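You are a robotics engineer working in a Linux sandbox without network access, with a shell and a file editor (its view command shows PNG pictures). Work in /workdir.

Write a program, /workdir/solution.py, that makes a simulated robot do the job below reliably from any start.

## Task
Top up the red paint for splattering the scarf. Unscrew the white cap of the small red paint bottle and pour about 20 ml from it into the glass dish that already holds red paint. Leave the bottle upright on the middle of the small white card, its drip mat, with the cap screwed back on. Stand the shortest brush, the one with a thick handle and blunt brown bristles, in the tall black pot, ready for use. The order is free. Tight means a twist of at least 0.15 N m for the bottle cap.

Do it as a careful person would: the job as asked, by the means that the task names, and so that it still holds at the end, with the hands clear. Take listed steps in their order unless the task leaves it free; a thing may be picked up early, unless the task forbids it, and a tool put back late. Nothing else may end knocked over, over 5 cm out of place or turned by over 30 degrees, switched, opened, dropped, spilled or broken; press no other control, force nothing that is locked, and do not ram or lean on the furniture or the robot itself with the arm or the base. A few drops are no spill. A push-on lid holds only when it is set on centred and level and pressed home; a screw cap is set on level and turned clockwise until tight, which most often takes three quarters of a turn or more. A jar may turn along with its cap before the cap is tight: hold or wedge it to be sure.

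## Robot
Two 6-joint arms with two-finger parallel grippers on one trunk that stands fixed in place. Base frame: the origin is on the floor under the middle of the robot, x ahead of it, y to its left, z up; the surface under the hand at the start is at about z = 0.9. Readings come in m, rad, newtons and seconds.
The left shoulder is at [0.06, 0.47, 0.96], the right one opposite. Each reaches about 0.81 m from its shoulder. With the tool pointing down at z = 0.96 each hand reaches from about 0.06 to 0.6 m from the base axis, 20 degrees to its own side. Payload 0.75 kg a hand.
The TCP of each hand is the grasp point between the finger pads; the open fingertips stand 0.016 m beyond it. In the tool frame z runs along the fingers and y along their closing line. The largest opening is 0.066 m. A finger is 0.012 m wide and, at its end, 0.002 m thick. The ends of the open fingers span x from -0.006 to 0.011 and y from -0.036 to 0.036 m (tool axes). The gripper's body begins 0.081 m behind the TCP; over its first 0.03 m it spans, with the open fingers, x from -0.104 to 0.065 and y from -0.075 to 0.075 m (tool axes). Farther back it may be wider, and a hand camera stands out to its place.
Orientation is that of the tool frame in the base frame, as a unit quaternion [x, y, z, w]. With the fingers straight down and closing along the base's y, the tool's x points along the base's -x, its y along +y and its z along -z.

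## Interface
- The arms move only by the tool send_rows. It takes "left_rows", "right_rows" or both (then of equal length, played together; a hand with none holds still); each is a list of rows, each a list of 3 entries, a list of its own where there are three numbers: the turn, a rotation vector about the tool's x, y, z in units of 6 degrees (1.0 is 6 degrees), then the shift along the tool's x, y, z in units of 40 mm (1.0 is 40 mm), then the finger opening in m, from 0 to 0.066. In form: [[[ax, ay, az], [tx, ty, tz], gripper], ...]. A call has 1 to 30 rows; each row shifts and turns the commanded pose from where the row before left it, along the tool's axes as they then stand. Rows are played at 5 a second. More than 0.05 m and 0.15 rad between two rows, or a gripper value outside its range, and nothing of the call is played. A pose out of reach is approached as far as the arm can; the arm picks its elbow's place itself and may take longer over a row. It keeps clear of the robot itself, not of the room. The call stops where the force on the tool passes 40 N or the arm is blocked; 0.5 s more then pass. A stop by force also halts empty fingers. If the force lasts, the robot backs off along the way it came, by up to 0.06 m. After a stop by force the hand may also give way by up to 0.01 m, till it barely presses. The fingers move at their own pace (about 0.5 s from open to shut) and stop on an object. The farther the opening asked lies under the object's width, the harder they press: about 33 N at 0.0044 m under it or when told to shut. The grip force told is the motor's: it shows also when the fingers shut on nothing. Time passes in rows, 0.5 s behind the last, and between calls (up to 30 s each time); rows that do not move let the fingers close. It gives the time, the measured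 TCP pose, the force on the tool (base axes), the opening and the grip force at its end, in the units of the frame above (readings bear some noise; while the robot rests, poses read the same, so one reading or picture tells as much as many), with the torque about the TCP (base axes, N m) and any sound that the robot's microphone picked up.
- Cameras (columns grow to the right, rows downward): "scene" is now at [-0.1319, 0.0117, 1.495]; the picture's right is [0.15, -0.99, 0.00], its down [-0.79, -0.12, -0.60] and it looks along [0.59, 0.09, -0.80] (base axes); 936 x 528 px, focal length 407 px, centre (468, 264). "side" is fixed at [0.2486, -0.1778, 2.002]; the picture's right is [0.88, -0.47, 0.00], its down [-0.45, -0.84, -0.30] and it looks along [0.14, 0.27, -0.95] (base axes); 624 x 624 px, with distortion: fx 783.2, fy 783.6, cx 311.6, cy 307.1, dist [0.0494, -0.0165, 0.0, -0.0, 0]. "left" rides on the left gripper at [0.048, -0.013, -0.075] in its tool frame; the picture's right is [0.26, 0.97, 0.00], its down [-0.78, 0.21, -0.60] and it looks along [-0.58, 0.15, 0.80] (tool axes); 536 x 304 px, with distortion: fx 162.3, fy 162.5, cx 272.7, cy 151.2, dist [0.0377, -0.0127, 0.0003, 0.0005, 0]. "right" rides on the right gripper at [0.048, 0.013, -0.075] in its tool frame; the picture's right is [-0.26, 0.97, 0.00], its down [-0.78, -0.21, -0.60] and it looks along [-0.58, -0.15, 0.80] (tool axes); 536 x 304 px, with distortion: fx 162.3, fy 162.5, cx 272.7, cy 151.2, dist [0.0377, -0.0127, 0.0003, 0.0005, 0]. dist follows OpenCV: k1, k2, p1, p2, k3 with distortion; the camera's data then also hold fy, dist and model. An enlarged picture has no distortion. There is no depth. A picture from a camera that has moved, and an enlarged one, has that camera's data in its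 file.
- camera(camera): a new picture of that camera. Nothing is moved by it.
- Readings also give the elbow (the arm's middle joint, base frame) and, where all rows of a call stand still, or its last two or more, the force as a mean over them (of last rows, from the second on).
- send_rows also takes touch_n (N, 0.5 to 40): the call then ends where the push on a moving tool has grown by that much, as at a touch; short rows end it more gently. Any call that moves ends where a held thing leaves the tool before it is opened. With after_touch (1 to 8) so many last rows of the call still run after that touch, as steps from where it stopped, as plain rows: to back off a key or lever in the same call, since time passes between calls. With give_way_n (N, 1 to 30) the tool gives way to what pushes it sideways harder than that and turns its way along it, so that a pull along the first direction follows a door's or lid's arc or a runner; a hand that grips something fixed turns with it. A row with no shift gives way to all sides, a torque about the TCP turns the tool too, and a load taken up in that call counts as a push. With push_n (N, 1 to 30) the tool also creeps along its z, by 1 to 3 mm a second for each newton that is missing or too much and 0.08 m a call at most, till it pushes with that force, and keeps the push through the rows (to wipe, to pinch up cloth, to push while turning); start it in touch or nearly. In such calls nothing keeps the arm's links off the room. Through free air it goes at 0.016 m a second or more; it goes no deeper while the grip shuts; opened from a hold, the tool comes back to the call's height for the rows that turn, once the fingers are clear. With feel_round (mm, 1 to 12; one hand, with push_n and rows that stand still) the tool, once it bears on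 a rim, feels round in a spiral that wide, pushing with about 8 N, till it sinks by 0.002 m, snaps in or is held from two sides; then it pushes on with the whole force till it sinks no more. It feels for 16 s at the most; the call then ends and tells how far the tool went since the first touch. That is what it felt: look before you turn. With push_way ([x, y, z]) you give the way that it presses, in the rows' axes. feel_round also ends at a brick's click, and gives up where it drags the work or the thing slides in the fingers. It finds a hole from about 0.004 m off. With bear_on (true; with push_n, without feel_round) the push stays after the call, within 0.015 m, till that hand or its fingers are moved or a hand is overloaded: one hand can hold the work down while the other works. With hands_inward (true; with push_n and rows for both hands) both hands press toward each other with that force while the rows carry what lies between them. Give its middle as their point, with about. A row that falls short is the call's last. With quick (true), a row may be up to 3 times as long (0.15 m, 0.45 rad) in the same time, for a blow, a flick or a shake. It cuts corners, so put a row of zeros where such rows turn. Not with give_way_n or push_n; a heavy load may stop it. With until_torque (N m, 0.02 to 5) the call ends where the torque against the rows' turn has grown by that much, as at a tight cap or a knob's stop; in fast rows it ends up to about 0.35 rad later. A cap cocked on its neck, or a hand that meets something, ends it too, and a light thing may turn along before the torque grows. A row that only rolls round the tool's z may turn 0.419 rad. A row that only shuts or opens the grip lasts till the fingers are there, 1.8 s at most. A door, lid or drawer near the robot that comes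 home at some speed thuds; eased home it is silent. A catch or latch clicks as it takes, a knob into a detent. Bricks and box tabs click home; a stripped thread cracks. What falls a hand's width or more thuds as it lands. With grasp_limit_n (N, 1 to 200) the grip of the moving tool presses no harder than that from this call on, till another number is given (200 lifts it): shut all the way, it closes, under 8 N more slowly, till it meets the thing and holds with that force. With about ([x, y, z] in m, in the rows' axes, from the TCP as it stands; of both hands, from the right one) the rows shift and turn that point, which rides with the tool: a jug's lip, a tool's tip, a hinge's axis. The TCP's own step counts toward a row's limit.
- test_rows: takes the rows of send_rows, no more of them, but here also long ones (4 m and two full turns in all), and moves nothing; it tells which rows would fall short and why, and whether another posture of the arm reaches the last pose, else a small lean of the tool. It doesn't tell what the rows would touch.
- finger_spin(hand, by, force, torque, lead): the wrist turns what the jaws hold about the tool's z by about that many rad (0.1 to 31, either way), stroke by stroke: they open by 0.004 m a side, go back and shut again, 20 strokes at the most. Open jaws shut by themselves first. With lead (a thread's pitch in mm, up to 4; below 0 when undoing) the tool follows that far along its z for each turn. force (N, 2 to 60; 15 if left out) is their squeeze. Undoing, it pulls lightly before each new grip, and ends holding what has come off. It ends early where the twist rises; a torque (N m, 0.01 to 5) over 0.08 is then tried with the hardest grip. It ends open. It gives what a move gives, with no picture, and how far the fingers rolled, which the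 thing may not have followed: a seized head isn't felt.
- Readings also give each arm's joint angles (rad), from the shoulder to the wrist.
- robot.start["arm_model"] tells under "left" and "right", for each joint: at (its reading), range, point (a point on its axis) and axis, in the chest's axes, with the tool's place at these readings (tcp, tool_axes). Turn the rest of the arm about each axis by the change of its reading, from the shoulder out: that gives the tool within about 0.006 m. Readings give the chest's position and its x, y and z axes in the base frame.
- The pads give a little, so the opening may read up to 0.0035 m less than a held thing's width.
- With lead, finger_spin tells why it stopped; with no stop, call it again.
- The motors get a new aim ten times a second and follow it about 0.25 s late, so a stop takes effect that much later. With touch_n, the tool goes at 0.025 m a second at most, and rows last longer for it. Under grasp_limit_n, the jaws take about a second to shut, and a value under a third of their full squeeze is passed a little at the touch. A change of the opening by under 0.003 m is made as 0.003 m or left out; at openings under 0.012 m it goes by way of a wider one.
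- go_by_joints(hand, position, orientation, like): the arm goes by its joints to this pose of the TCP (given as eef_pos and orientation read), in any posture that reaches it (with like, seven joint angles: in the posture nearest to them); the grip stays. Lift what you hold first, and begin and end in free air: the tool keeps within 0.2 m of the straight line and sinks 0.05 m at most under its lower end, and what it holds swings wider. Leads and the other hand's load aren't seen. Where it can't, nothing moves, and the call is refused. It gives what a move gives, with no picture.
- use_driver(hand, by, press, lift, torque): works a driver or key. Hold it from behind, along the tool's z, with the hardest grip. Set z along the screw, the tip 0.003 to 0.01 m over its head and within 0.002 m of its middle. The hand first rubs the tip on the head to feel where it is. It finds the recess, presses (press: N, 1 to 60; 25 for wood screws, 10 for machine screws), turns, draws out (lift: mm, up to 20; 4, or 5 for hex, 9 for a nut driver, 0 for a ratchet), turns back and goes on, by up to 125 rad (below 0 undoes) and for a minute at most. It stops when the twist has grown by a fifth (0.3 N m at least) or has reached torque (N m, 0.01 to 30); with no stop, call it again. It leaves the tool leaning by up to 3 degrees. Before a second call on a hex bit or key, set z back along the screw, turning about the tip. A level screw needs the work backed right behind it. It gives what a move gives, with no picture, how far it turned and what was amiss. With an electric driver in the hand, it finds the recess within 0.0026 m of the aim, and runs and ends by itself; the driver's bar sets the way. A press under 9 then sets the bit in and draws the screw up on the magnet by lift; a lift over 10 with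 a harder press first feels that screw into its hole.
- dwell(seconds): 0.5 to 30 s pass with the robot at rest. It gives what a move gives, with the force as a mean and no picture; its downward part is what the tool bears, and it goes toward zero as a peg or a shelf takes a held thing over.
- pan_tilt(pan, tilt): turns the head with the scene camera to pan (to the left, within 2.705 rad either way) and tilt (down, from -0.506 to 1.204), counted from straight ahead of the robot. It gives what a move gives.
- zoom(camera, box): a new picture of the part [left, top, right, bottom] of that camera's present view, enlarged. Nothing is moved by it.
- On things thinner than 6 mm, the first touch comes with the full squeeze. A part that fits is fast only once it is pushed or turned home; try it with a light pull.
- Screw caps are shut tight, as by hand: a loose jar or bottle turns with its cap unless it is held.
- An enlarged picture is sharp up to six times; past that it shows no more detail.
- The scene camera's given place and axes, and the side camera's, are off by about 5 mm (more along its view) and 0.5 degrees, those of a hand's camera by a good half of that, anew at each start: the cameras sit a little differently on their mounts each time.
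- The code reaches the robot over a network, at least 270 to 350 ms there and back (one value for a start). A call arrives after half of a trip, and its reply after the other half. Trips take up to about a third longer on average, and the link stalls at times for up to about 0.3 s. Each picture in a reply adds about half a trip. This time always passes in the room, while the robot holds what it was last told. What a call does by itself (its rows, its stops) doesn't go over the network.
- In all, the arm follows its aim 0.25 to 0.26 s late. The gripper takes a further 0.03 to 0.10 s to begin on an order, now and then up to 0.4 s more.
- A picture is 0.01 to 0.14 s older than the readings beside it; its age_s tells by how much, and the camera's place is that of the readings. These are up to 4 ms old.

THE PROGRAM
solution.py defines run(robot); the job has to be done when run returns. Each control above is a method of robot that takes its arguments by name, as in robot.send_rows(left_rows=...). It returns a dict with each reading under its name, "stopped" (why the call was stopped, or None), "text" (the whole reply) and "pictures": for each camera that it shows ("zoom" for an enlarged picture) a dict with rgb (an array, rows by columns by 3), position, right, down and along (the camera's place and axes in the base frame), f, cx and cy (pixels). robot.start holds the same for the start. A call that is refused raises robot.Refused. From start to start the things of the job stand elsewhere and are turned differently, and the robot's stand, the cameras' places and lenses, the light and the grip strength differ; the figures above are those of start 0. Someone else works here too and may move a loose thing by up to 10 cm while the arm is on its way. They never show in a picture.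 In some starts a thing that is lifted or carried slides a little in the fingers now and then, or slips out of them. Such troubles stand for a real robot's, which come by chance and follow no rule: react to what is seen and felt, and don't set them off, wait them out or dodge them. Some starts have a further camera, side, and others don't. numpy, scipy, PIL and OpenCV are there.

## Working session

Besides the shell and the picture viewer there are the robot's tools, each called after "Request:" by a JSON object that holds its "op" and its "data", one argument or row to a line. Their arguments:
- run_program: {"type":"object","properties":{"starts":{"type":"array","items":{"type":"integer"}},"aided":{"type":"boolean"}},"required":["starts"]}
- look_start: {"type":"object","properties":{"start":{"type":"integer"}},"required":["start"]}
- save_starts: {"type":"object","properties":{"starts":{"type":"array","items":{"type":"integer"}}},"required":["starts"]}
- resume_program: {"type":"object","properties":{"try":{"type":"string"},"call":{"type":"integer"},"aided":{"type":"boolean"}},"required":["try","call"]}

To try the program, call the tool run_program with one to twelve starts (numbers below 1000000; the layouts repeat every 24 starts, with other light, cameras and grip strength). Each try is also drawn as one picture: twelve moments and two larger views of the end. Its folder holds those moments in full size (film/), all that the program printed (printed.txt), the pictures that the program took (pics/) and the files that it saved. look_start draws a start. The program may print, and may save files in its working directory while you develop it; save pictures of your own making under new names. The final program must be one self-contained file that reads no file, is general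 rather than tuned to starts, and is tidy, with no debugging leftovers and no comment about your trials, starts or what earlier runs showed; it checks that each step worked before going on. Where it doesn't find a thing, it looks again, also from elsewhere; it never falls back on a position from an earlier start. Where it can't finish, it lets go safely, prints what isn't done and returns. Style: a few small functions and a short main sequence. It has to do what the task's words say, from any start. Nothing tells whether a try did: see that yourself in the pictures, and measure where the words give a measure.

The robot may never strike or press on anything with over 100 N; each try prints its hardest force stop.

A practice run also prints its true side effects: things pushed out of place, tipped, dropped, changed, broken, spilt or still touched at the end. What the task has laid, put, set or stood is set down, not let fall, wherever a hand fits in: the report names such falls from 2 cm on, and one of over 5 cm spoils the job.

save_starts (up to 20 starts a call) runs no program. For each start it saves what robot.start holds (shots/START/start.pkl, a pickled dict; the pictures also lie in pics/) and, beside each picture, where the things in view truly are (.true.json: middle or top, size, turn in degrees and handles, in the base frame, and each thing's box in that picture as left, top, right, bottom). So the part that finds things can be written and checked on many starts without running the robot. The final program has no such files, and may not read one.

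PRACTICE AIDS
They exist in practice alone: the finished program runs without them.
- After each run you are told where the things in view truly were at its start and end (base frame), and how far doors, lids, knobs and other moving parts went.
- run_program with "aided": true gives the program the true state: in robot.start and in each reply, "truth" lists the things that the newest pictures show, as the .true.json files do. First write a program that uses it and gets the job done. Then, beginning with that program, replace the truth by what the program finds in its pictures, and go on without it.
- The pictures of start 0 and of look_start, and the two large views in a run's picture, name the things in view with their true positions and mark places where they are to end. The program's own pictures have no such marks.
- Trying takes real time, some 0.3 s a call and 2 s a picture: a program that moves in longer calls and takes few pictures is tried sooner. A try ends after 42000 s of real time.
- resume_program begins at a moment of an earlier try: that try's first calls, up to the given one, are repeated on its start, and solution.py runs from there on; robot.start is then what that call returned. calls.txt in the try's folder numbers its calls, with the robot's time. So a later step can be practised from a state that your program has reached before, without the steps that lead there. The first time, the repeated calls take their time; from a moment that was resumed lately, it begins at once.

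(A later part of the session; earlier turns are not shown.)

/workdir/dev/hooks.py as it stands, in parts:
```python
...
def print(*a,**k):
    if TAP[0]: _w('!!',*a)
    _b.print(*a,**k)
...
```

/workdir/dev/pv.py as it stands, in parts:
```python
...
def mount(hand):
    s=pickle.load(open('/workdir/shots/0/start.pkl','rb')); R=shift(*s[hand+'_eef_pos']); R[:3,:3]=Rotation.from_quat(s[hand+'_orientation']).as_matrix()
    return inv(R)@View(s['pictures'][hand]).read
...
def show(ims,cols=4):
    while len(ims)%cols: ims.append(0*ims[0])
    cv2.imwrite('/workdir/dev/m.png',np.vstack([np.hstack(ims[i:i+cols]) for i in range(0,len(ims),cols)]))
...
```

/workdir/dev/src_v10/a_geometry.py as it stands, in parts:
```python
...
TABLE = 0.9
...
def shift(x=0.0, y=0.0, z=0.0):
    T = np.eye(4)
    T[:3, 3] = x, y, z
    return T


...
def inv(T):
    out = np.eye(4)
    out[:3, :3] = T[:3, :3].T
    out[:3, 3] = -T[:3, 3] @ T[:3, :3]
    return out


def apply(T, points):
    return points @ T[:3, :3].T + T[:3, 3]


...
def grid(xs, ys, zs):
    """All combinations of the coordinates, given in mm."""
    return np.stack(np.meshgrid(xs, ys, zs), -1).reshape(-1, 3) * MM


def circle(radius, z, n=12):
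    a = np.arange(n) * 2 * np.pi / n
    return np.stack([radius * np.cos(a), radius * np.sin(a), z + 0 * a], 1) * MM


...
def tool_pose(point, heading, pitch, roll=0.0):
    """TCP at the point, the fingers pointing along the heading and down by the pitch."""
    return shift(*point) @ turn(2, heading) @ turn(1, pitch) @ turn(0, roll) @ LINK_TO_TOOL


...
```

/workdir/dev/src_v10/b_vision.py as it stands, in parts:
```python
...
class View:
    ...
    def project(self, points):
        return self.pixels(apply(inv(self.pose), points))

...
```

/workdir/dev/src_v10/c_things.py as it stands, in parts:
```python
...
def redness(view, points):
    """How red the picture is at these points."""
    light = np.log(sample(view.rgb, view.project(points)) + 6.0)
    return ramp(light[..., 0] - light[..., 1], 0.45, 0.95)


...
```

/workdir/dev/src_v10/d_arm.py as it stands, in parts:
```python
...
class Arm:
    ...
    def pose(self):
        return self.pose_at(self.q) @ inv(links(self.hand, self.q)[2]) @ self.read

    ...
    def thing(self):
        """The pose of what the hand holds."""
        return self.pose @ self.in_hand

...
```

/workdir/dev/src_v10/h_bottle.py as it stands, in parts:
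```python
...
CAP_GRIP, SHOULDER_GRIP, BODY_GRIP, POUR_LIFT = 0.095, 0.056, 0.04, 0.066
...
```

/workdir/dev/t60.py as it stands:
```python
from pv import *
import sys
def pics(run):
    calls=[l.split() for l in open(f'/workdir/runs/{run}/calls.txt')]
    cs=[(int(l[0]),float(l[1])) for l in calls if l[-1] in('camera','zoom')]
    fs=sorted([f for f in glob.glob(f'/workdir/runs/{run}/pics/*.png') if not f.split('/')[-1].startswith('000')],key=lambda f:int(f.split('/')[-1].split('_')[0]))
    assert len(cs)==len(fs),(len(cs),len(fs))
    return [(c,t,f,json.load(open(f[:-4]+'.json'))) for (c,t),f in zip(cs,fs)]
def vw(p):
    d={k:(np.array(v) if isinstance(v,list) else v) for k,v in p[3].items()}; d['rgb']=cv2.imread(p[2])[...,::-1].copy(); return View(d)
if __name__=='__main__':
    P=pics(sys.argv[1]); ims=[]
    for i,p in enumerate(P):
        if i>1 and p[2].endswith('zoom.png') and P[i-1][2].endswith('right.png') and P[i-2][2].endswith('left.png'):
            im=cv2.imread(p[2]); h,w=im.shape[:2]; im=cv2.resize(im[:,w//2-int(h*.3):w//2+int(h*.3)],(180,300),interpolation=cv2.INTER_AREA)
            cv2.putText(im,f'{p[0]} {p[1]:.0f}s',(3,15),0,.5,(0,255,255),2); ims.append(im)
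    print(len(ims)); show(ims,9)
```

```bash
cd /workdir/dev; cat > t71.py <<'E'
from t60 import *
P=pics(sys.argv[1]); lo,hi=int(sys.argv[2]),int(sys.argv[3]); ims=[]
for p in P:
    if lo<=p[0]<=hi:
        im=cv2.resize(cv2.imread(p[2]),(480,272),interpolation=cv2.INTER_AREA)
        cv2.putText(im,f"{p[0]} {p[1]:.0f}s {p[2].split('_')[-1][:-4]} z={p[3]['position'][2]:.3f}",(3,15),0,.5,(0,255,255),2); ims.append(im)
show(ims,4)
E
python t71.py 054_start138 280 400; cat hooks.py; cat build.py
```

```text
import pickle, time as _time
np.set_printoptions(precision=2, suppress=True, linewidth=170, legacy='1.25')
NM={'card':'blank gift card','pot':'brush pot','dish':'red paint dish','bottle':'paint bottle','brush':'stencil brush'}
TAP=[None]; SKETCH=[True]
def _f(a):
    if isinstance(a,float) or isinstance(a,np.floating): return f'{a:.4g}'
    if isinstance(a,np.ndarray): return np.array2string(a,precision=3 if abs(a).max()<1.01 else 1)
    if isinstance(a,(list,tuple)): return '['+' '.join(_f(b) for b in a)+']'
    return str(a)
import builtins as _b
def _w(*a):
    if not TAP[0]: return _b.print(*a)
    with open('log.txt','a') as f: _b.print(*a,file=f)
def log(*a): _w(f'[{TAP[0].n if TAP[0] else 0}]',*map(_f,a))
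def print(*a,**k):
    if TAP[0]: _w('!!',*a)
    _b.print(*a,**k)
def truth(name):
    t=TAP[0].truth.get(name); return t and (t['centre'],t['yaw'],t['tilt'])
def sketch(sightings,x):
    if not (TAP[0] and SKETCH[0]): return
    views=[]
    for v,_,_ in sightings:
        if not any(v is w for w in views): views.append(v)
    ims=[]
    for v in views:
        px=np.vstack([expected_edges(v,o,p(x))[1] for w,o,p in sightings if w is v])
        im=v.rgb[...,::-1].copy()
        for a in px: cv2.circle(im,tuple(np.round(a*8).astype(int)),9,(0,255,0),-1,cv2.LINE_AA,3)
        c=(px.min(0)+px.max(0))/2 if len(px) else v.size/2; h=int(min(max(150,np.ptp(px,axis=0).max()*.65 if len(px) else 999),v.size[1]/2))
        c=np.clip(c,h,v.size-h).astype(int)
        ims.append(cv2.resize(im[c[1]-h:c[1]+h,c[0]-h:c[0]+h],(330,330),interpolation=cv2.INTER_AREA))
    TAP[0].k+=1; cv2.imwrite(f'fit_{TAP[0].n:04d}_{TAP[0].k:03d}.jpg',np.hstack(ims))
class Tap:
    """counts calls, keeps the newest truth"""
    def __init__(s,robot,n=0): s._r=robot; s.n=n; s.k=0; s.start=robot.start; s.Refused=robot.Refused; s.truth={}; s.last=None; s._t(robot.start); TAP[0]=s
    def _t(s,r):
        seen=set()
        for t in r.get('truth',[]):
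            if t['name'] not in seen: s.truth[t['name']]=t; seen.add(t['name'])
    def __getattr__(s,k):
        if k.startswith('_'): raise AttributeError(k)
        f=getattr(s._r,k)
        def g(**kw):
            s.n+=1; r=f(**kw); s._t(r)
            if 'time_s' in r and 'left_opening' in r: s.last=r
            if r.get('stopped'): _w(f'[{s.n}] {k} STOPPED:',str(r['stopped'])[:200])
            for key in r:
                if 'sound' in key or 'heard' in key: _w(f'[{s.n}] SOUND',key,r[key])
            return r
        return g
RESUME=[None]; FIRST=[None]; INJECT={}
def skip(step):
    if FIRST[0] and step.__name__!=FIRST[0]: return True
    FIRST[0]=None; return False
def resumed(cell):
    if not RESUME[0]: return cell
    FIRST[0]=RESUME[0].split('/')[-1][6:-4]
    cell=load(cell.robot._r,RESUME[0])
    if 'brush' not in cell.loose: cell.loose.append('brush')
    return cell
def truth_in_hand(arm):
    t=TAP[0].truth.get({**NM,'cap':'bottle cap'}.get(kind(arm.holds or 'x')))
    return t and ('true',apply(inv(arm.pose),np.array(t['centre']))/MM,t['tilt'])
def save(cell,step):
    r=cell.robot; name=f'c{r.n:04d}_{step.__name__}'
    d={k:v for k,v in vars(cell).items() if k not in('robot','left','right','arms')}
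    arms=[{k:v for k,v in vars(a).items() if k not in('robot','twin')} for a in cell.arms]
    d['camera']=cell.camera and vars(cell.camera); d['earlier']=cell.earlier and vars(cell.earlier)
    pickle.dump((d,arms,r.n,r.truth),open(name+'.pkl','wb'))
    _w('==',name,'call',r.n,'t',r.last and r.last['time_s'])
def load(robot,path):
    d,arms,n,truth=pickle.load(open(path,'rb'))
    r=None
    if robot is not None: r=Tap(robot,n); r.truth={**truth,**r.truth}
    cell=Cell.__new__(Cell); vars(cell).update(d); cell.robot=r; old='shapes' not in d
    for k in('camera','earlier'):
        v=None
        if d.get(k): v=View.__new__(View); vars(v).update(d[k])
        setattr(cell,k,v)
    cell.left,cell.right=cell.arms=Arm.__new__(Arm),Arm.__new__(Arm)
    for a,v,t in zip(cell.arms,arms,cell.arms[::-1]): vars(a).update(v); a.robot=r; a.twin=t
    if 'grip' in d:
        cell.left.taken=d['grip']; cell.right.taken=None
    if old:
        cell.shapes={'bottle':'open bottle'} if d.get('uncapped') else {}; cell.spot=cell.places.get('bottle'); cell.grip=cell.left.in_hand
        for a in cell.arms:
            a.width=a.opening; a.stand=None
            if a.holds=='body': a.holds='bottle'; a.stand=d['hold']
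    return cell

TRAIL=[]
def trail_text():
    t=' '.join(f'({a:.1f} {b:.1f} {c:.1f})' for a,b,c in TRAIL[-7:]); n=len(TRAIL); TRAIL.clear(); return f'n={n} '+t
def dump(arm,views):
    pickle.dump((arm.holds,arm.pose,arm.in_hand,[{k:v for k,v in vars(w).items() if k!='lab'} for w in views],truth_in_hand(arm)),open(f'h{TAP[0].n:04d}_{arm.holds}.dump','wb'))
AGAIN=[]
def again():
    t=' '.join(f'({n[:4]} {a:.2f} {b:.2f} {c:.2f})' for n,a,b,c in AGAIN); AGAIN.clear(); return t
def dump_pair(cell,views):
    l,r=cell.arms
    pickle.dump((l.pose,l.in_hand,r.pose,r.in_hand,[{k:v for k,v in vars(w).items() if k!='lab'} for w in views],truth('paint bottle'),truth('bottle cap')),open(f'p{TAP[0].n:04d}.dump','wb'))
    if truth('bottle cap'): log('truepair',(np.array(truth('bottle cap')[0])-truth('paint bottle')[0])/MM,truth('paint bottle')[2],truth('bottle cap')[2])
"""build.py [final | RUN CALL]: solution.py as one file, with or without the development hooks"""
import sys,glob,re
parts=[open(f).read().strip('\n') for f in sorted(glob.glob('/workdir/src/*.py'))]
s='\n\n\n'.join(parts)+'\n'
if sys.argv[1:]==['final']: s=''.join(l for l in s.splitlines(True) if not l.rstrip().endswith('#D'))
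else: s+='\n\n'+open('/workdir/dev/hooks.py').read()
if len(sys.argv)>2: s+=f'\nRESUME[0]="{glob.glob(f"/workdir/runs/{sys.argv[1]}/c{int(sys.argv[2]):04d}_*.pkl")[0]}"\n'
open('/workdir/solution.py','w').write(s)
```

View /workdir/dev/m.png

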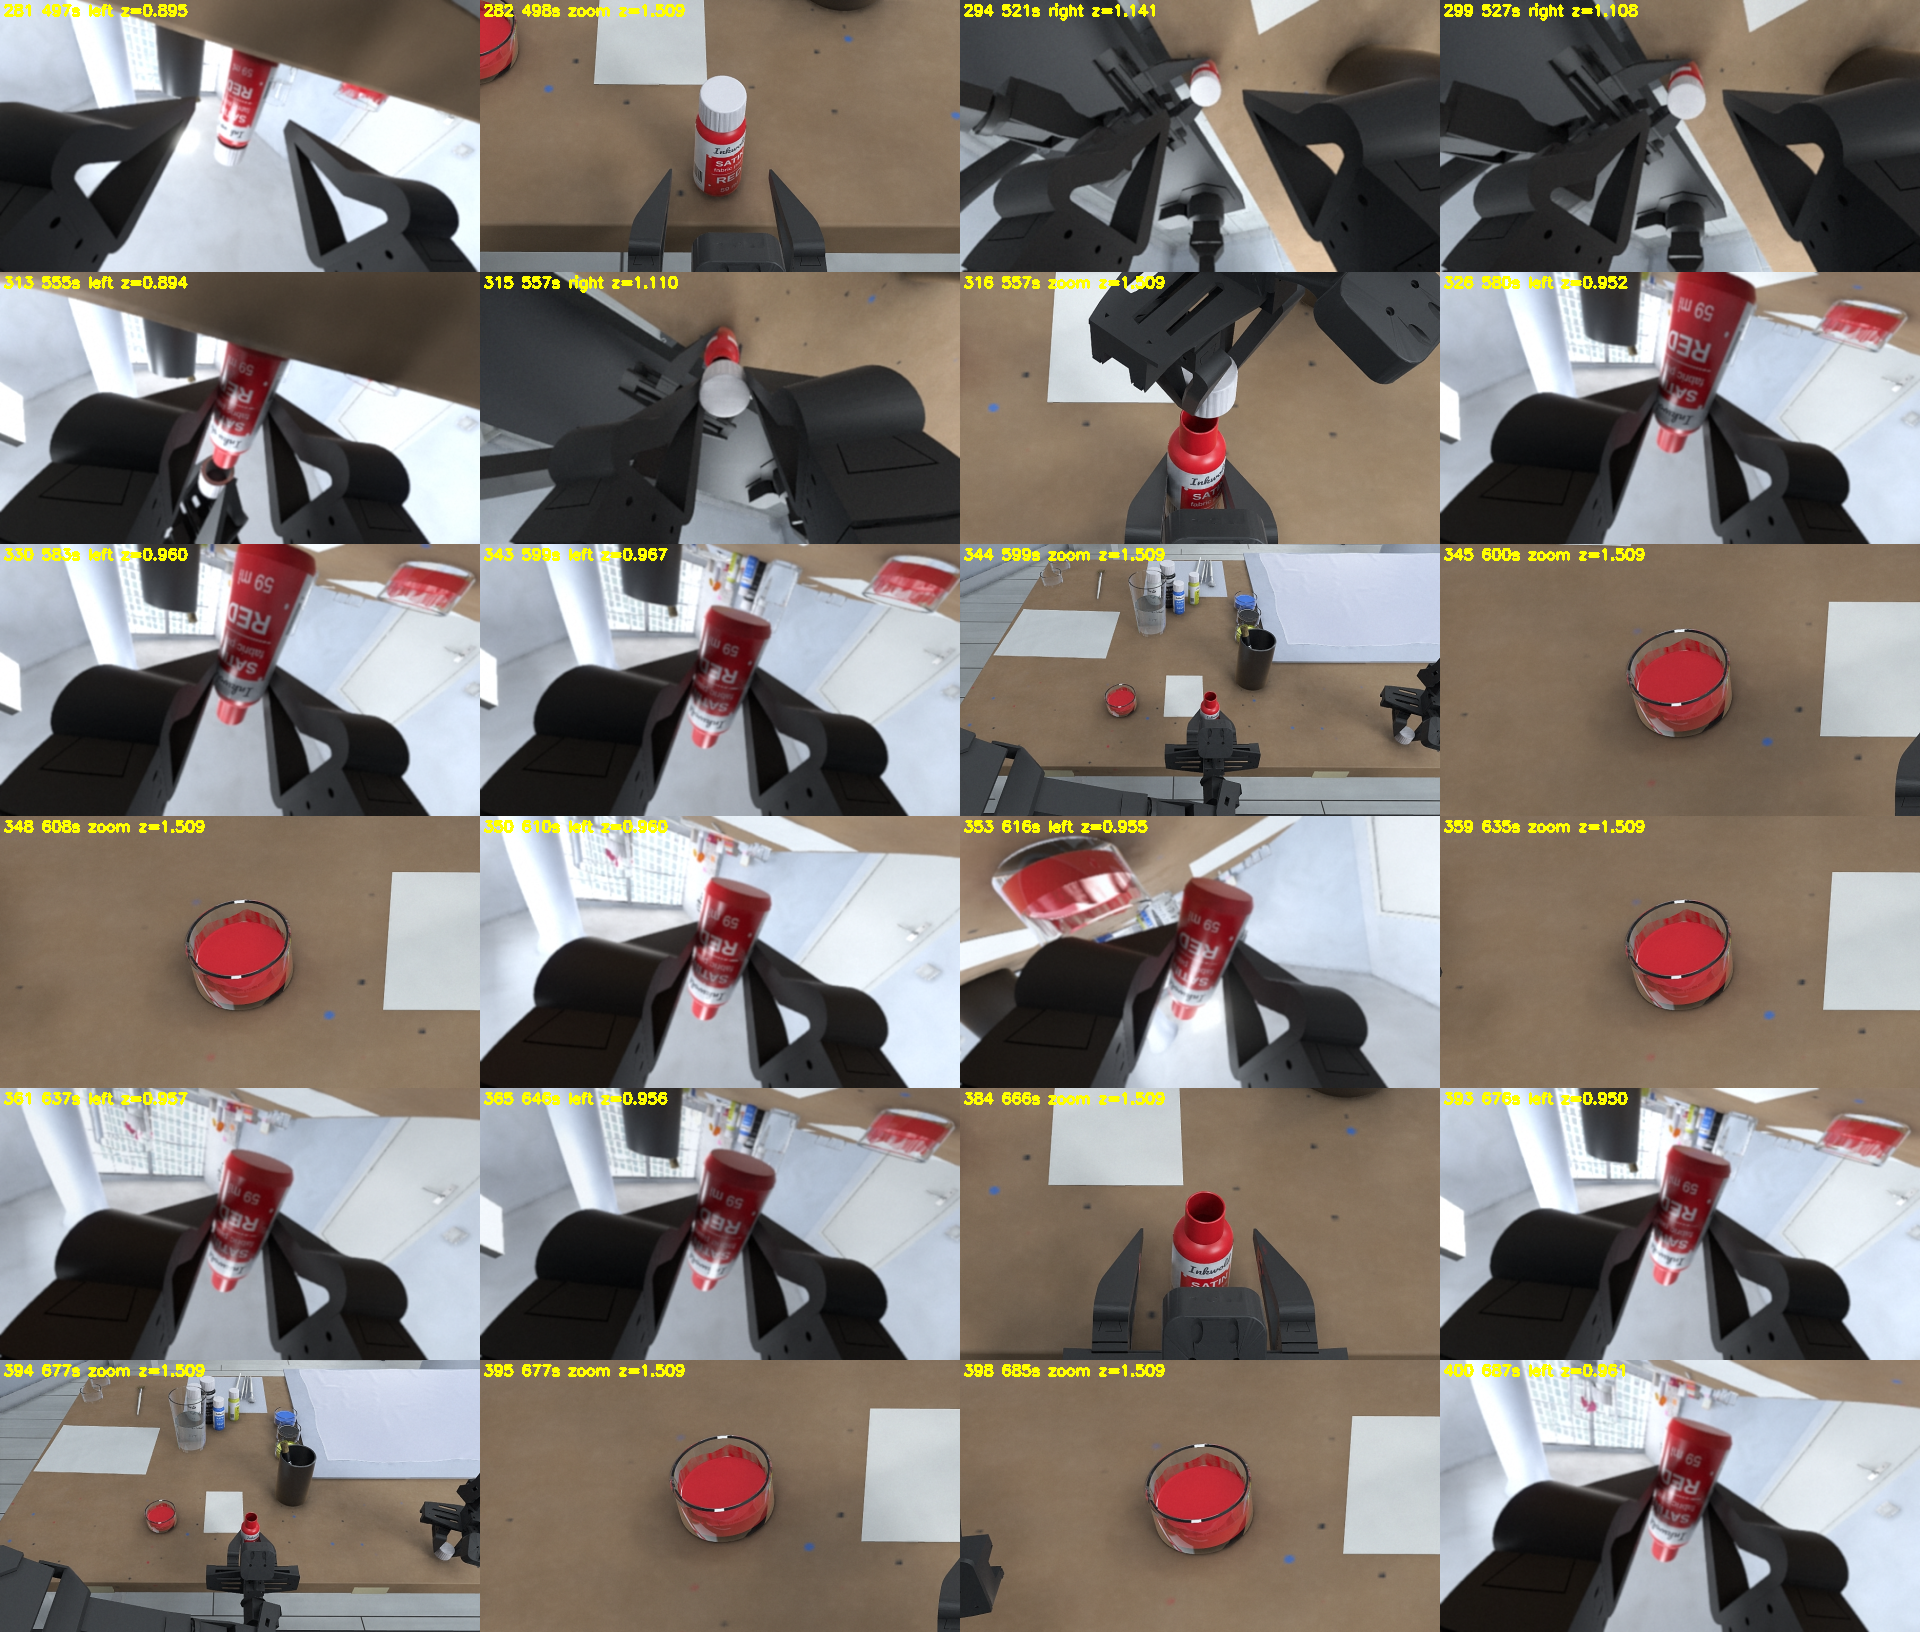

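```bash
cd /workdir/dev; cat pv.py; cat ../src/b_vision.py | sed -n 1,90p; grep -n "def redness" -A8 ../src/*.py; grep -n "def tool_pose" -A10 ../src/a_geometry.py; grep -n "def snapshot" -A16 ../src/e_cell.py; cat ../runs/054_start138/pics/366_left.json
```

```text
"""views rebuilt from a run's saved pictures"""
from core import *
import json,glob,re
def pic(run,call):
    cs=[int(l.split()[0]) for l in open(f'/workdir/runs/{run}/calls.txt') if l.split()[-1] in('camera','zoom')]
    fs=sorted([f for f in glob.glob(f'/workdir/runs/{run}/pics/*.png') if not f.split('/')[-1].startswith('000')],key=lambda f:int(f.split('/')[-1].split('_')[0]))
    first=min(int(f.split('/')[-1][1:5]) for f in glob.glob(f'/workdir/runs/{run}/c0*.pkl')); cs=[c for c in cs if c>first]
    assert len(cs)>=len(fs),(len(cs),len(fs))
    f=fs[cs.index(call)]; d=json.load(open(f[:-4]+'.json'))
    d={k:(np.array(v) if isinstance(v,list) else v) for k,v in d.items()}; d['rgb']=cv2.imread(f)[...,::-1].copy(); return d,f.split('_')[-1][:-4]
def cell_at(run,call):
    fs=[f for f in sorted(glob.glob(f'/workdir/runs/{run}/c*.pkl')) if int(f.split('/')[-1][1:5])<=call]
    return load(None,fs[-1]),pickle.load(open(fs[-1],'rb'))[3]
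def mount(hand):
    s=pickle.load(open('/workdir/shots/0/start.pkl','rb')); R=shift(*s[hand+'_eef_pos']); R[:3,:3]=Rotation.from_quat(s[hand+'_orientation']).as_matrix()
    return inv(R)@View(s['pictures'][hand]).read
def mount_of(run,hand):
    s=pickle.load(open(f'/workdir/shots/{run.split("start")[1]}/start.pkl','rb')); R=shift(*s[hand+'_eef_pos']); R[:3,:3]=Rotation.from_quat(s[hand+'_orientation']).as_matrix()
    return inv(R)@View(s['pictures'][hand]).read
def hand_view(run,call,cell,opening):
    d,hand=pic(run,call); v=View(d); arm=getattr(cell,hand)
    arm.read=v.read@inv(mount_of(run,hand)); arm.q=min(postures(hand,arm.read,0),key=lambda q:abs(q[3])); arm.opening=opening; arm.holds=None
    v.pose=arm.camera_pose(arm.q,v.read,arm.error)
    v.blockers=carry(inv(v.pose),arm.balls())+[0,0,0,2*MM]; v.blockers=v.blockers[v.blockers[:,2]>v.blockers[:,3]+5*MM]
    return v,arm
def scene_view(run,call,cell):
    d,_=pic(run,call); v=View(d); v.pose=v.read@motion(cell.head); return v
def lines(run,pat):
    return [(int(m.group(1)),m.group(2)) for m in re.finditer(r'^\[(\d+)\] ((?:'+pat+').*)$',open(f'/workdir/runs/{run}/log.txt').read(),re.M)]
def overlay(v,outline,pose,size=400,text=''):
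    pts,px,nr=expected_edges(v,outline,inv(v.pose)@pose); im=v.rgb[...,::-1].copy()
    if len(px):
        e,ok=nearest_edges(v,px,nr,3); hit=ok&(np.linalg.norm(e-px,axis=1)<1.5)
        for a,h in zip(px,hit): cv2.circle(im,tuple(np.round(a*8).astype(int)),10,(0,255,0) if h else (255,0,255),-1,cv2.LINE_AA,3)
    c=(px.min(0)+px.max(0))/2 if len(px) else v.size/2; h=int(min(max(100,np.ptp(px,axis=0).max()*.7 if len(px) else 999),v.size[1]/2))
    c=np.clip(c,h,v.size-h).astype(int)
    im=cv2.resize(im[c[1]-h:c[1]+h,c[0]-h:c[0]+h],(size,size),interpolation=cv2.INTER_AREA); cv2.putText(im,text,(5,20),0,.6,(0,255,255),2); return im
def show(ims,cols=4):
    while len(ims)%cols: ims.append(0*ims[0])
    cv2.imwrite('/workdir/dev/m.png',np.vstack([np.hstack(ims[i:i+cols]) for i in range(0,len(ims),cols)]))
def overview_before(run,call,cell):
    cs=[int(l.split()[0]) for l in open(f'/workdir/runs/{run}/calls.txt') if l.split()[-1]=='zoom' and int(l.split()[0])<=call]
    for c in cs[::-1]:
        d,_=pic(run,c)
        if d['f']<1100: return c,scene_view(run,c,cell)
# ---------------------------------------------------------------- pictures

class View:
    """A picture without distortion, with the pose that its camera was read to have."""

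    def __init__(self, picture):
        rgb, self.f = picture["rgb"], picture["f"]
        self.centre = np.array([picture["cx"], picture["cy"]]) - 0.5
        if "dist" in picture:
            lens = np.array([[self.f, 0, self.centre[0]], [0, picture["fy"], self.centre[1]], [0, 0, 1]])
            self.f, self.centre = 2 * self.f, 2 * self.centre
            ideal = np.array([[self.f, 0, self.centre[0]], [0, self.f, self.centre[1]], [0, 0, 1]])
            size = 2 * rgb.shape[1], 2 * rgb.shape[0]
            maps = cv2.initUndistortRectifyMap(lens, picture["dist"], None, ideal, size, cv2.CV_32FC1)
            rgb = cv2.remap(rgb, *maps, cv2.INTER_CUBIC, borderMode=cv2.BORDER_REPLICATE)
        self.rgb = rgb
        self.size = np.array(rgb.shape[1::-1])
        self.lab = cv2.GaussianBlur(cv2.cvtColor(rgb, cv2.COLOR_RGB2LAB).astype(np.float32), (0, 0), 1.1)
        u, _, v = np.linalg.svd(np.stack([picture["right"], picture["down"], picture["along"]], 1))
        self.read = shift(*picture["position"])
        self.read[:3, :3] = u @ v
        self.pose = self.read
        self.blockers = np.zeros((0, 4))

    def pixels(self, points):
        """Where points given in the camera's frame show."""
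        return self.centre + self.f * points[..., :2] / np.maximum(points[..., 2:], 1e-3)

    def project(self, points):
        return self.pixels(apply(inv(self.pose), points))

    def inside(self, pixels, border=4):
        return ((pixels > border) & (pixels < self.size - 1 - border)).all(-1)

    def hidden(self, points):
        """Which points, given in the camera's frame, lie behind one of the blocking balls."""
        centres, radii = self.blockers[:, :3], self.blockers[:, 3]
        along = unit(points) @ centres.T
        near = (centres ** 2).sum(1) - along ** 2 < radii ** 2
        return (near & (along > 0) & (along < np.linalg.norm(points, axis=1)[:, None])).any(1)


def sample(image, pixels):
    """The image's values at an array of pixels of any shape."""
    flat = pixels.reshape(-1, 2).astype(np.float32)
    padded = np.resize(flat, (-(-len(flat) // 1024), 1024, 2))
    values = cv2.remap(image, padded, None, cv2.INTER_LINEAR, borderMode=cv2.BORDER_REPLICATE)
    return values.reshape(-1, *image.shape[2:])[:len(flat)].reshape(*pixels.shape[:-1], *image.shape[2:])


# ---------------------------------------------------------------- outlines and their fit to edges

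def segment(a, b, gap):
    """Points along an edge, each with the edge's direction."""
    a, b = np.array(a, float), np.array(b, float)
    t = np.linspace(0.05, 0.95, max(3, int(np.linalg.norm(b - a) / gap)))[:, None]
    return np.hstack([a + (b - a) * t, np.tile(unit(b - a), (len(t), 1))])


def polygon(corners, gap):
    edges = np.vstack([segment(a, b, gap) for a, b in zip(corners, np.roll(corners, 1, 0))])
    return lambda eye: edges


def revolved(walls, rings, gap):
    """Outline of a body of revolution about z, in mm.

    A wall is (r0, z0, r1, z1). A ring is (r, z, face): its near half always shows, and its far half
    from above where face is 1 or from below where it is -1.
    """
    def outline(eye):
        eye, parts = eye / MM, []
        towards, distance = np.arctan2(eye[1], eye[0]), max(np.hypot(eye[0], eye[1]), 1e-6)
        for r0, z0, r1, z1 in walls:
            grazing = (r0 + (r1 - r0) / (z1 - z0) * (eye[2] - z0)) / distance
            if abs(grazing) < 0.95:
                for a in towards + np.arccos(grazing) * np.array([1, -1]):
                    c, s = np.cos(a), np.sin(a)
                    parts.append(segment([r0 * c, r0 * s, z0], [r1 * c, r1 * s, z1], gap))
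        for r, z, face in rings:
            a = np.arange(0, 2 * np.pi, gap / r)
            a = a[(distance * np.cos(a - towards) > r) | (face * (eye[2] - z) > 0)]
            parts.append(np.stack([r * np.cos(a), r * np.sin(a), z + 0 * a, -np.sin(a), np.cos(a), 0 * a], 1))
        return np.vstack(parts) * [MM, MM, MM, 1, 1, 1]
    return outline


def placed(outline, T):
    """The outline of a thing that is fixed at T in another frame."""
    def moved(eye):
../src/c_things.py:66:def redness(view, points):
../src/c_things.py-67-    """How red the picture is at these points."""
../src/c_things.py-68-    light = np.log(sample(view.rgb, view.project(points)) + 6.0)
../src/c_things.py-69-    return ramp(light[..., 0] - light[..., 1], 0.45, 0.95)
../src/c_things.py-70-
../src/c_things.py-71-
../src/c_things.py-72-def changes(view, earlier):
../src/c_things.py-73-    """How much each pixel differs from what an earlier picture showed at that spot of the table."""
../src/c_things.py-74-    corners = grid([300, 600], [-200, 200], TABLE / MM)
149:def tool_pose(point, heading, pitch, roll=0.0):
150-    """TCP at the point, the fingers pointing along the heading and down by the pitch."""
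151-    return shift(*point) @ turn(2, heading) @ turn(1, pitch) @ turn(0, roll) @ LINK_TO_TOOL
152-
153-
154-def bearing(hand, point):
155-    d = point[:2] - shoulder(hand)[:2]
156-    return np.arctan2(d[1], d[0])
157-
158-
159-def links(hand, q):
50:    def snapshot(self, arm):
51-        """A picture from a hand's camera."""
52-        arm.wait()
53-        view = View(self.robot.camera(camera=arm.hand)["pictures"][arm.hand])
54-        view.pose = arm.camera_pose(arm.q, view.read, arm.error)
55-        self.block(view)
56-        view.blockers = view.blockers[view.blockers[:, 2] > view.blockers[:, 3] + 5 * MM]
57-        return view
58-
59-    def inset(self, points):
60-        """How far points lie inside the table's edge."""
61-        return apply(inv(self.places["table edge"]), points)[..., 0]
62-
63-    def near_edge(self, inset, y):
64-        edge = self.places["table edge"]
65-        return shift(*(edge @ shift(inset, y - edge[1, 3]))[:3, 3])
66-
{"position": [0.2038, -0.0469, 0.9518], "right": [-0.0297, 0.9764, -0.214], "down": [-0.5774, 0.1581, 0.801], "along": [0.8159, 0.1474, 0.5591], "f": 162.3, "cx": 272.7, "cy": 151.2, "fy": 162.5, "dist": [0.0377, -0.0127, 0.0003, 0.0005, 0], "model": "radial", "age_s": 0.031}
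```

```bash
cd /workdir/dev; cat core.py; cat > t72.py <<'E'
from t60 import *
# slide readings in the left camera's pictures of a finished run, with the nominal grasp
M=mount('left'); taken=inv(tool_pose(np.array([0,0,TABLE+BODY_GRIP]),0,0.03))@shift(0,0,TABLE)
def profile(v,thing):
    heights=np.arange(-40,24,.5)
    pts=apply(thing,grid(0,0,heights))[:,None]+circle(5,0,6)@thing[:3,:3].T
    red=redness(v,pts).mean(1)
    steps=[red[i:i+10].mean()-red[i-16:i].mean() for i in range(16,len(red)-10)]
    return heights,red,np.array(steps),v.project(pts.mean(1))
if __name__=='__main__':
    P=pics(sys.argv[1]); ims=[]
    for p in P:
        if p[0] in map(int,sys.argv[2:]):
            v=vw(p); thing=v.pose@inv(M)@taken
            h,red,steps,px=profile(v,thing)
            print(p[0],'slide',h[16+steps.argmax()],'step',steps.max().round(2),'edge of picture at',h[px[:,1]>0][0])
            print('  ',' '.join(f'{a:.0f}:{r:.1f}' for a,r in zip(h[::4],red[::4])))
            im=v.rgb[...,::-1].copy()
            for a,b in zip(px[::10],h[::10]): cv2.circle(im,tuple(a.astype(int).tolist()),2,(0,255,0),-1); cv2.putText(im,f'{b:.0f}',(int(a[0])+5,int(a[1])),0,.4,(0,255,255),1)
            ims.append(im[:450,350:750])
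    show(ims,4)
E
python t72.py 054_start138 326 330 343 350 361 365 393 400
```

```text
import glob as _g
for _f in sorted(_g.glob('/workdir/src/*.py'))+['/workdir/dev/hooks.py']:
    exec(compile(open(_f).read(), _f, 'exec'))
326 slide 16.0 step 0.66 edge of picture at -19.5
   -40:0.0 -38:0.0 -36:0.0 -34:0.0 -32:0.2 -30:0.3 -28:0.3 -26:0.3 -24:0.5 -22:0.5 -20:0.5 -18:1.0 -16:1.0 -14:1.0 -12:1.0 -10:1.0 -8:0.5 -6:0.7 -4:0.6 -2:1.0 0:1.0 2:1.0 4:1.0 6:0.5 8:0.1 10:0.0 12:0.1 14:0.2 16:0.7 18:0.8 20:0.8 22:0.9
330 slide 16.0 step 0.65 edge of picture at -19.5
   -40:0.0 -38:0.0 -36:0.0 -34:0.1 -32:0.2 -30:0.3 -28:0.3 -26:0.4 -24:0.5 -22:0.5 -20:0.6 -18:1.0 -16:1.0 -14:1.0 -12:1.0 -10:1.0 -8:0.5 -6:0.7 -4:0.6 -2:1.0 0:1.0 2:1.0 4:1.0 6:0.5 8:0.1 10:0.0 12:0.2 14:0.2 16:0.7 18:0.8 20:0.8 22:0.9
343 slide 10.0 step 0.9 edge of picture at -19.5
   -40:0.0 -38:0.0 -36:0.0 -34:0.0 -32:0.0 -30:0.0 -28:0.0 -26:0.0 -24:0.0 -22:0.0 -20:0.0 -18:0.0 -16:0.0 -14:0.0 -12:0.0 -10:0.0 -8:0.0 -6:0.0 -4:0.0 -2:0.0 0:0.0 2:0.0 4:0.0 6:0.0 8:0.0 10:0.7 12:1.0 14:1.0 16:1.0 18:1.0 20:1.0 22:0.8
350 slide 10.0 step 0.9 edge of picture at -19.5
   -40:0.0 -38:0.0 -36:0.0 -34:0.0 -32:0.0 -30:0.0 -28:0.0 -26:0.0 -24:0.0 -22:0.0 -20:0.0 -18:0.0 -16:0.0 -14:0.0 -12:0.0 -10:0.0 -8:0.0 -6:0.0 -4:0.0 -2:0.0 0:0.0 2:0.0 4:0.0 6:0.0 8:0.0 10:0.7 12:1.0 14:1.0 16:1.0 18:1.0 20:1.0 22:0.8
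361 slide 11.0 step 0.89 edge of picture at -19.5
   -40:0.0 -38:0.0 -36:0.0 -34:0.0 -32:0.0 -30:0.0 -28:0.0 -26:0.0 -24:0.0 -22:0.0 -20:0.0 -18:0.0 -16:0.0 -14:0.0 -12:0.0 -10:0.0 -8:0.0 -6:0.0 -4:0.0 -2:0.0 0:0.0 2:0.0 4:0.0 6:0.0 8:0.0 10:0.3 12:1.0 14:1.0 16:1.0 18:1.0 20:1.0 22:1.0
365 slide 12.5 step 0.88 edge of picture at -19.5
   -40:0.0 -38:0.0 -36:0.0 -34:0.0 -32:0.0 -30:0.0 -28:0.0 -26:0.0 -24:0.0 -22:0.0 -20:0.0 -18:0.0 -16:0.0 -14:0.0 -12:0.0 -10:0.0 -8:0.0 -6:0.0 -4:0.0 -2:0.0 0:0.0 2:0.0 4:0.0 6:0.0 8:0.0 10:0.0 12:0.6 14:1.0 16:1.0 18:1.0 20:1.0 22:1.0
393 slide 8.0 step 0.92 edge of picture at -19.5
   -40:0.0 -38:0.0 -36:0.0 -34:0.0 -32:0.0 -30:0.0 -28:0.0 -26:0.0 -24:0.0 -22:0.0 -20:0.0 -18:0.0 -16:0.0 -14:0.0 -12:0.0 -10:0.0 -8:0.0 -6:0.0 -4:0.0 -2:0.0 0:0.0 2:0.0 4:0.0 6:0.0 8:0.8 10:1.0 12:1.0 14:1.0 16:1.0 18:0.8 20:0.7 22:0.4
400 slide 7.0 step 0.92 edge of picture at -19.5
   -40:0.0 -38:0.0 -36:0.0 -34:0.0 -32:0.0 -30:0.0 -28:0.0 -26:0.0 -24:0.0 -22:0.0 -20:0.0 -18:0.0 -16:0.0 -14:0.0 -12:0.0 -10:0.0 -8:0.0 -6:0.0 -4:0.0 -2:0.0 0:0.0 2:0.0 4:0.0 6:0.2 8:1.0 10:1.0 12:1.0 14:1.0 16:1.0 18:0.9 20:0.7 22:0.8
```

View /workdir/dev/m.png

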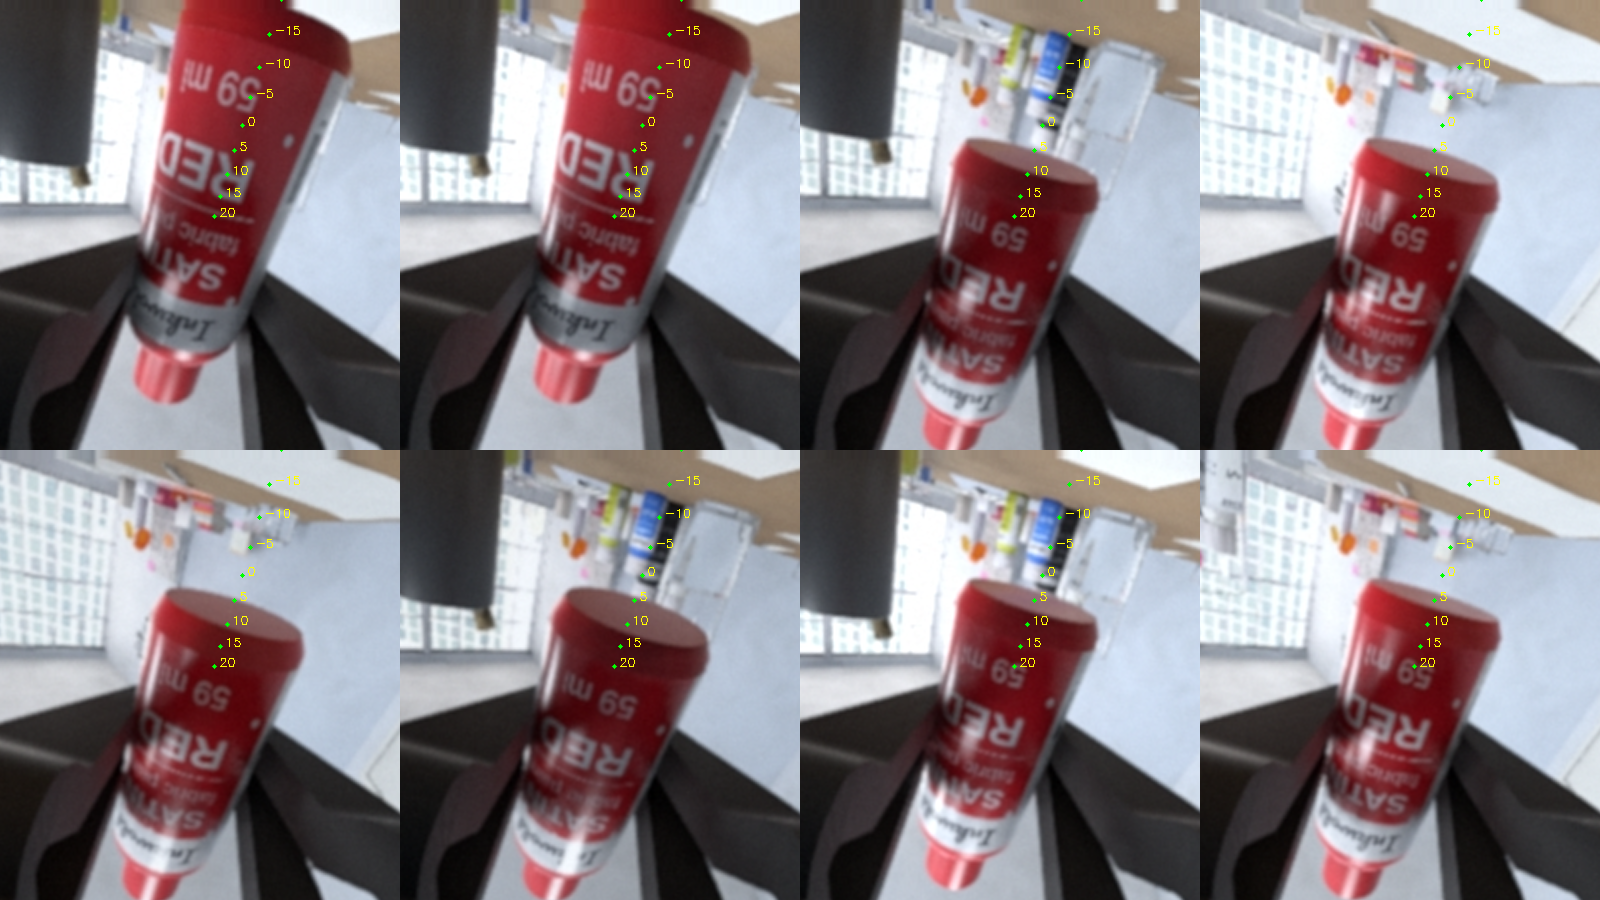

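```bash
cd /workdir; ls runs | tr '\n' ' '; echo; grep -l "\] slide" runs/*/log.txt | wc -l; grep -H "\] slide" runs/*/log.txt | awk '{ if ($3>5 || $3<-5 || $4<0.75) print }' | head -80; grep -n "def circle" -A5 src/a_geometry.py; grep -n "def grid" -A5 src/a_geometry.py; grep -n "def ramp" -A4 src/*.py
```

```text
003_start0 004_start0 005_start18 005_start2 006_start18 007_start0 007_start1 007_start10 007_start11 007_start14 007_start17 007_start19 007_start21 007_start22 007_start4 007_start5 007_start9 008_start0 009_start0 010_start9 011_start1 011_start3 012_start0 012_start1 012_start10 012_start11 012_start2 012_start3 012_start4 012_start5 012_start6 012_start7 012_start8 012_start9 013_start1 014_start1 015_start1 016_start1 017_start1 018_start1 019_start1 020_start1 021_start1 022_start1 023_start1 023_start2 024_start2 025_start3 025_start4 025_start5 025_start6 026_start3 027_start3 028_start3 029_start3 030_start4 031_start4 032_start12 032_start13 032_start14 032_start15 032_start16 032_start17 032_start18 032_start19 032_start20 032_start21 032_start22 032_start23 033_start21 034_start22 035_start19 036_start19 037_start24 037_start25 037_start26 037_start27 037_start28 037_start29 038_start28 039_start28 040_start30 040_start31 040_start32 040_start33 040_start34 040_start35 040_start36 040_start37 040_start38 040_start39 040_start40 040_start41 041_start39 042_start42 042_start43 042_start44 042_start45 042_start46 042_start47 042_start48 042_start49 042_start50 042_start51 042_start52 042_start53 043_start44 044_start42 045_start43 046_start47 047_start102 047_start103 047_start104 047_start105 047_start106 047_start107 047_start108 047_start109 047_start110 047_start111 047_start112 047_start113 048_start107 049_start114 049_start115 049_start116 049_start117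 049_start118 049_start119 049_start120 049_start121 049_start122 049_start123 049_start128 049_start129 050_start120 051_start124 051_start125 051_start126 051_start127 051_start130 051_start131 051_start132 051_start133 051_start134 051_start135 051_start136 051_start137 052_start125 052_start130 052_start134 054_start138 054_start139 054_start140 054_start141 054_start142 054_start143 054_start144 054_start145 054_start146 054_start147 054_start148 054_start149 
31
runs/043_start44/log.txt:[324] slide -20 0
runs/043_start44/log.txt:[328] slide -27 0.1225
runs/045_start43/log.txt:[348] slide -8 0.9592
runs/047_start105/log.txt:[361] slide -9 0.9916
runs/047_start112/log.txt:[346] slide 1 0.7142
runs/047_start112/log.txt:[352] slide 1.5 0.4811
runs/047_start112/log.txt:[357] slide -32 0
runs/049_start119/log.txt:[299] slide -6 0.9445
runs/049_start120/log.txt:[402] slide 10 0.5363
runs/049_start120/log.txt:[408] slide -4 0.2966
runs/050_start120/log.txt:[377] slide -5.5 0.986
runs/050_start120/log.txt:[409] slide -4 0
runs/050_start120/log.txt:[413] slide -29.5 0.3064
103:def circle(radius, z, n=12):
104-    a = np.arange(n) * 2 * np.pi / n
105-    return np.stack([radius * np.cos(a), radius * np.sin(a), z + 0 * a], 1) * MM
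106-
107-
108-def arc(radius, z):
98:def grid(xs, ys, zs):
99-    """All combinations of the coordinates, given in mm."""
100-    return np.stack(np.meshgrid(xs, ys, zs), -1).reshape(-1, 3) * MM
101-
102-
103-def circle(radius, z, n=12):
src/c_things.py:62:def ramp(value, low, high):
src/c_things.py-63-    return np.clip((value - low) / (high - low), 0, 1)
src/c_things.py-64-
src/c_things.py-65-
src/c_things.py-66-def redness(view, points):
```

```bash
cd /workdir/dev; for s in 139 140 141 142 143 144 145 146 147 148 149; do echo -n "$s cap fits: "; python t60.py 054_start$s; done; python t71.py 054_start141 345 680
```

```text
139 cap fits: 7
140 cap fits: 7
141 cap fits: 17
142 cap fits: 7
143 cap fits: 8
144 cap fits: 7
145 cap fits: 7
146 cap fits: 11
147 cap fits: 7
148 cap fits: 7
149 cap fits: 7
```

View /workdir/dev/m.png

```text
read_image /workdir/dev/m.png failed: ret.returncode=1, ret.stderr=b'convert: the picture is 1920x5712 pixels; each side may be at most 4096\n'
```

```bash
cd /workdir/dev; cat > t73.py <<'E'
from t60 import *
ims=[]
for run in sys.argv[1:]:
    P=pics(run)
    for i,p in enumerate(P):
        if i>1 and p[2].endswith('zoom.png') and P[i-1][2].endswith('right.png') and P[i-2][2].endswith('left.png'):
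            im=cv2.imread(p[2]); h,w=im.shape[:2]; im=cv2.resize(im[:,w//2-int(h*.3):w//2+int(h*.3)],(180,300),interpolation=cv2.INTER_AREA)
            cv2.putText(im,f'{run[9:]} {p[0]} {p[1]:.0f}s',(3,15),0,.5,(0,255,255),2); ims.append(im)
    while len(ims)%9: ims.append(0*ims[0])
show(ims,9)
E
python t73.py 054_start141 054_start146 054_start143
```

```text
(no output)
```

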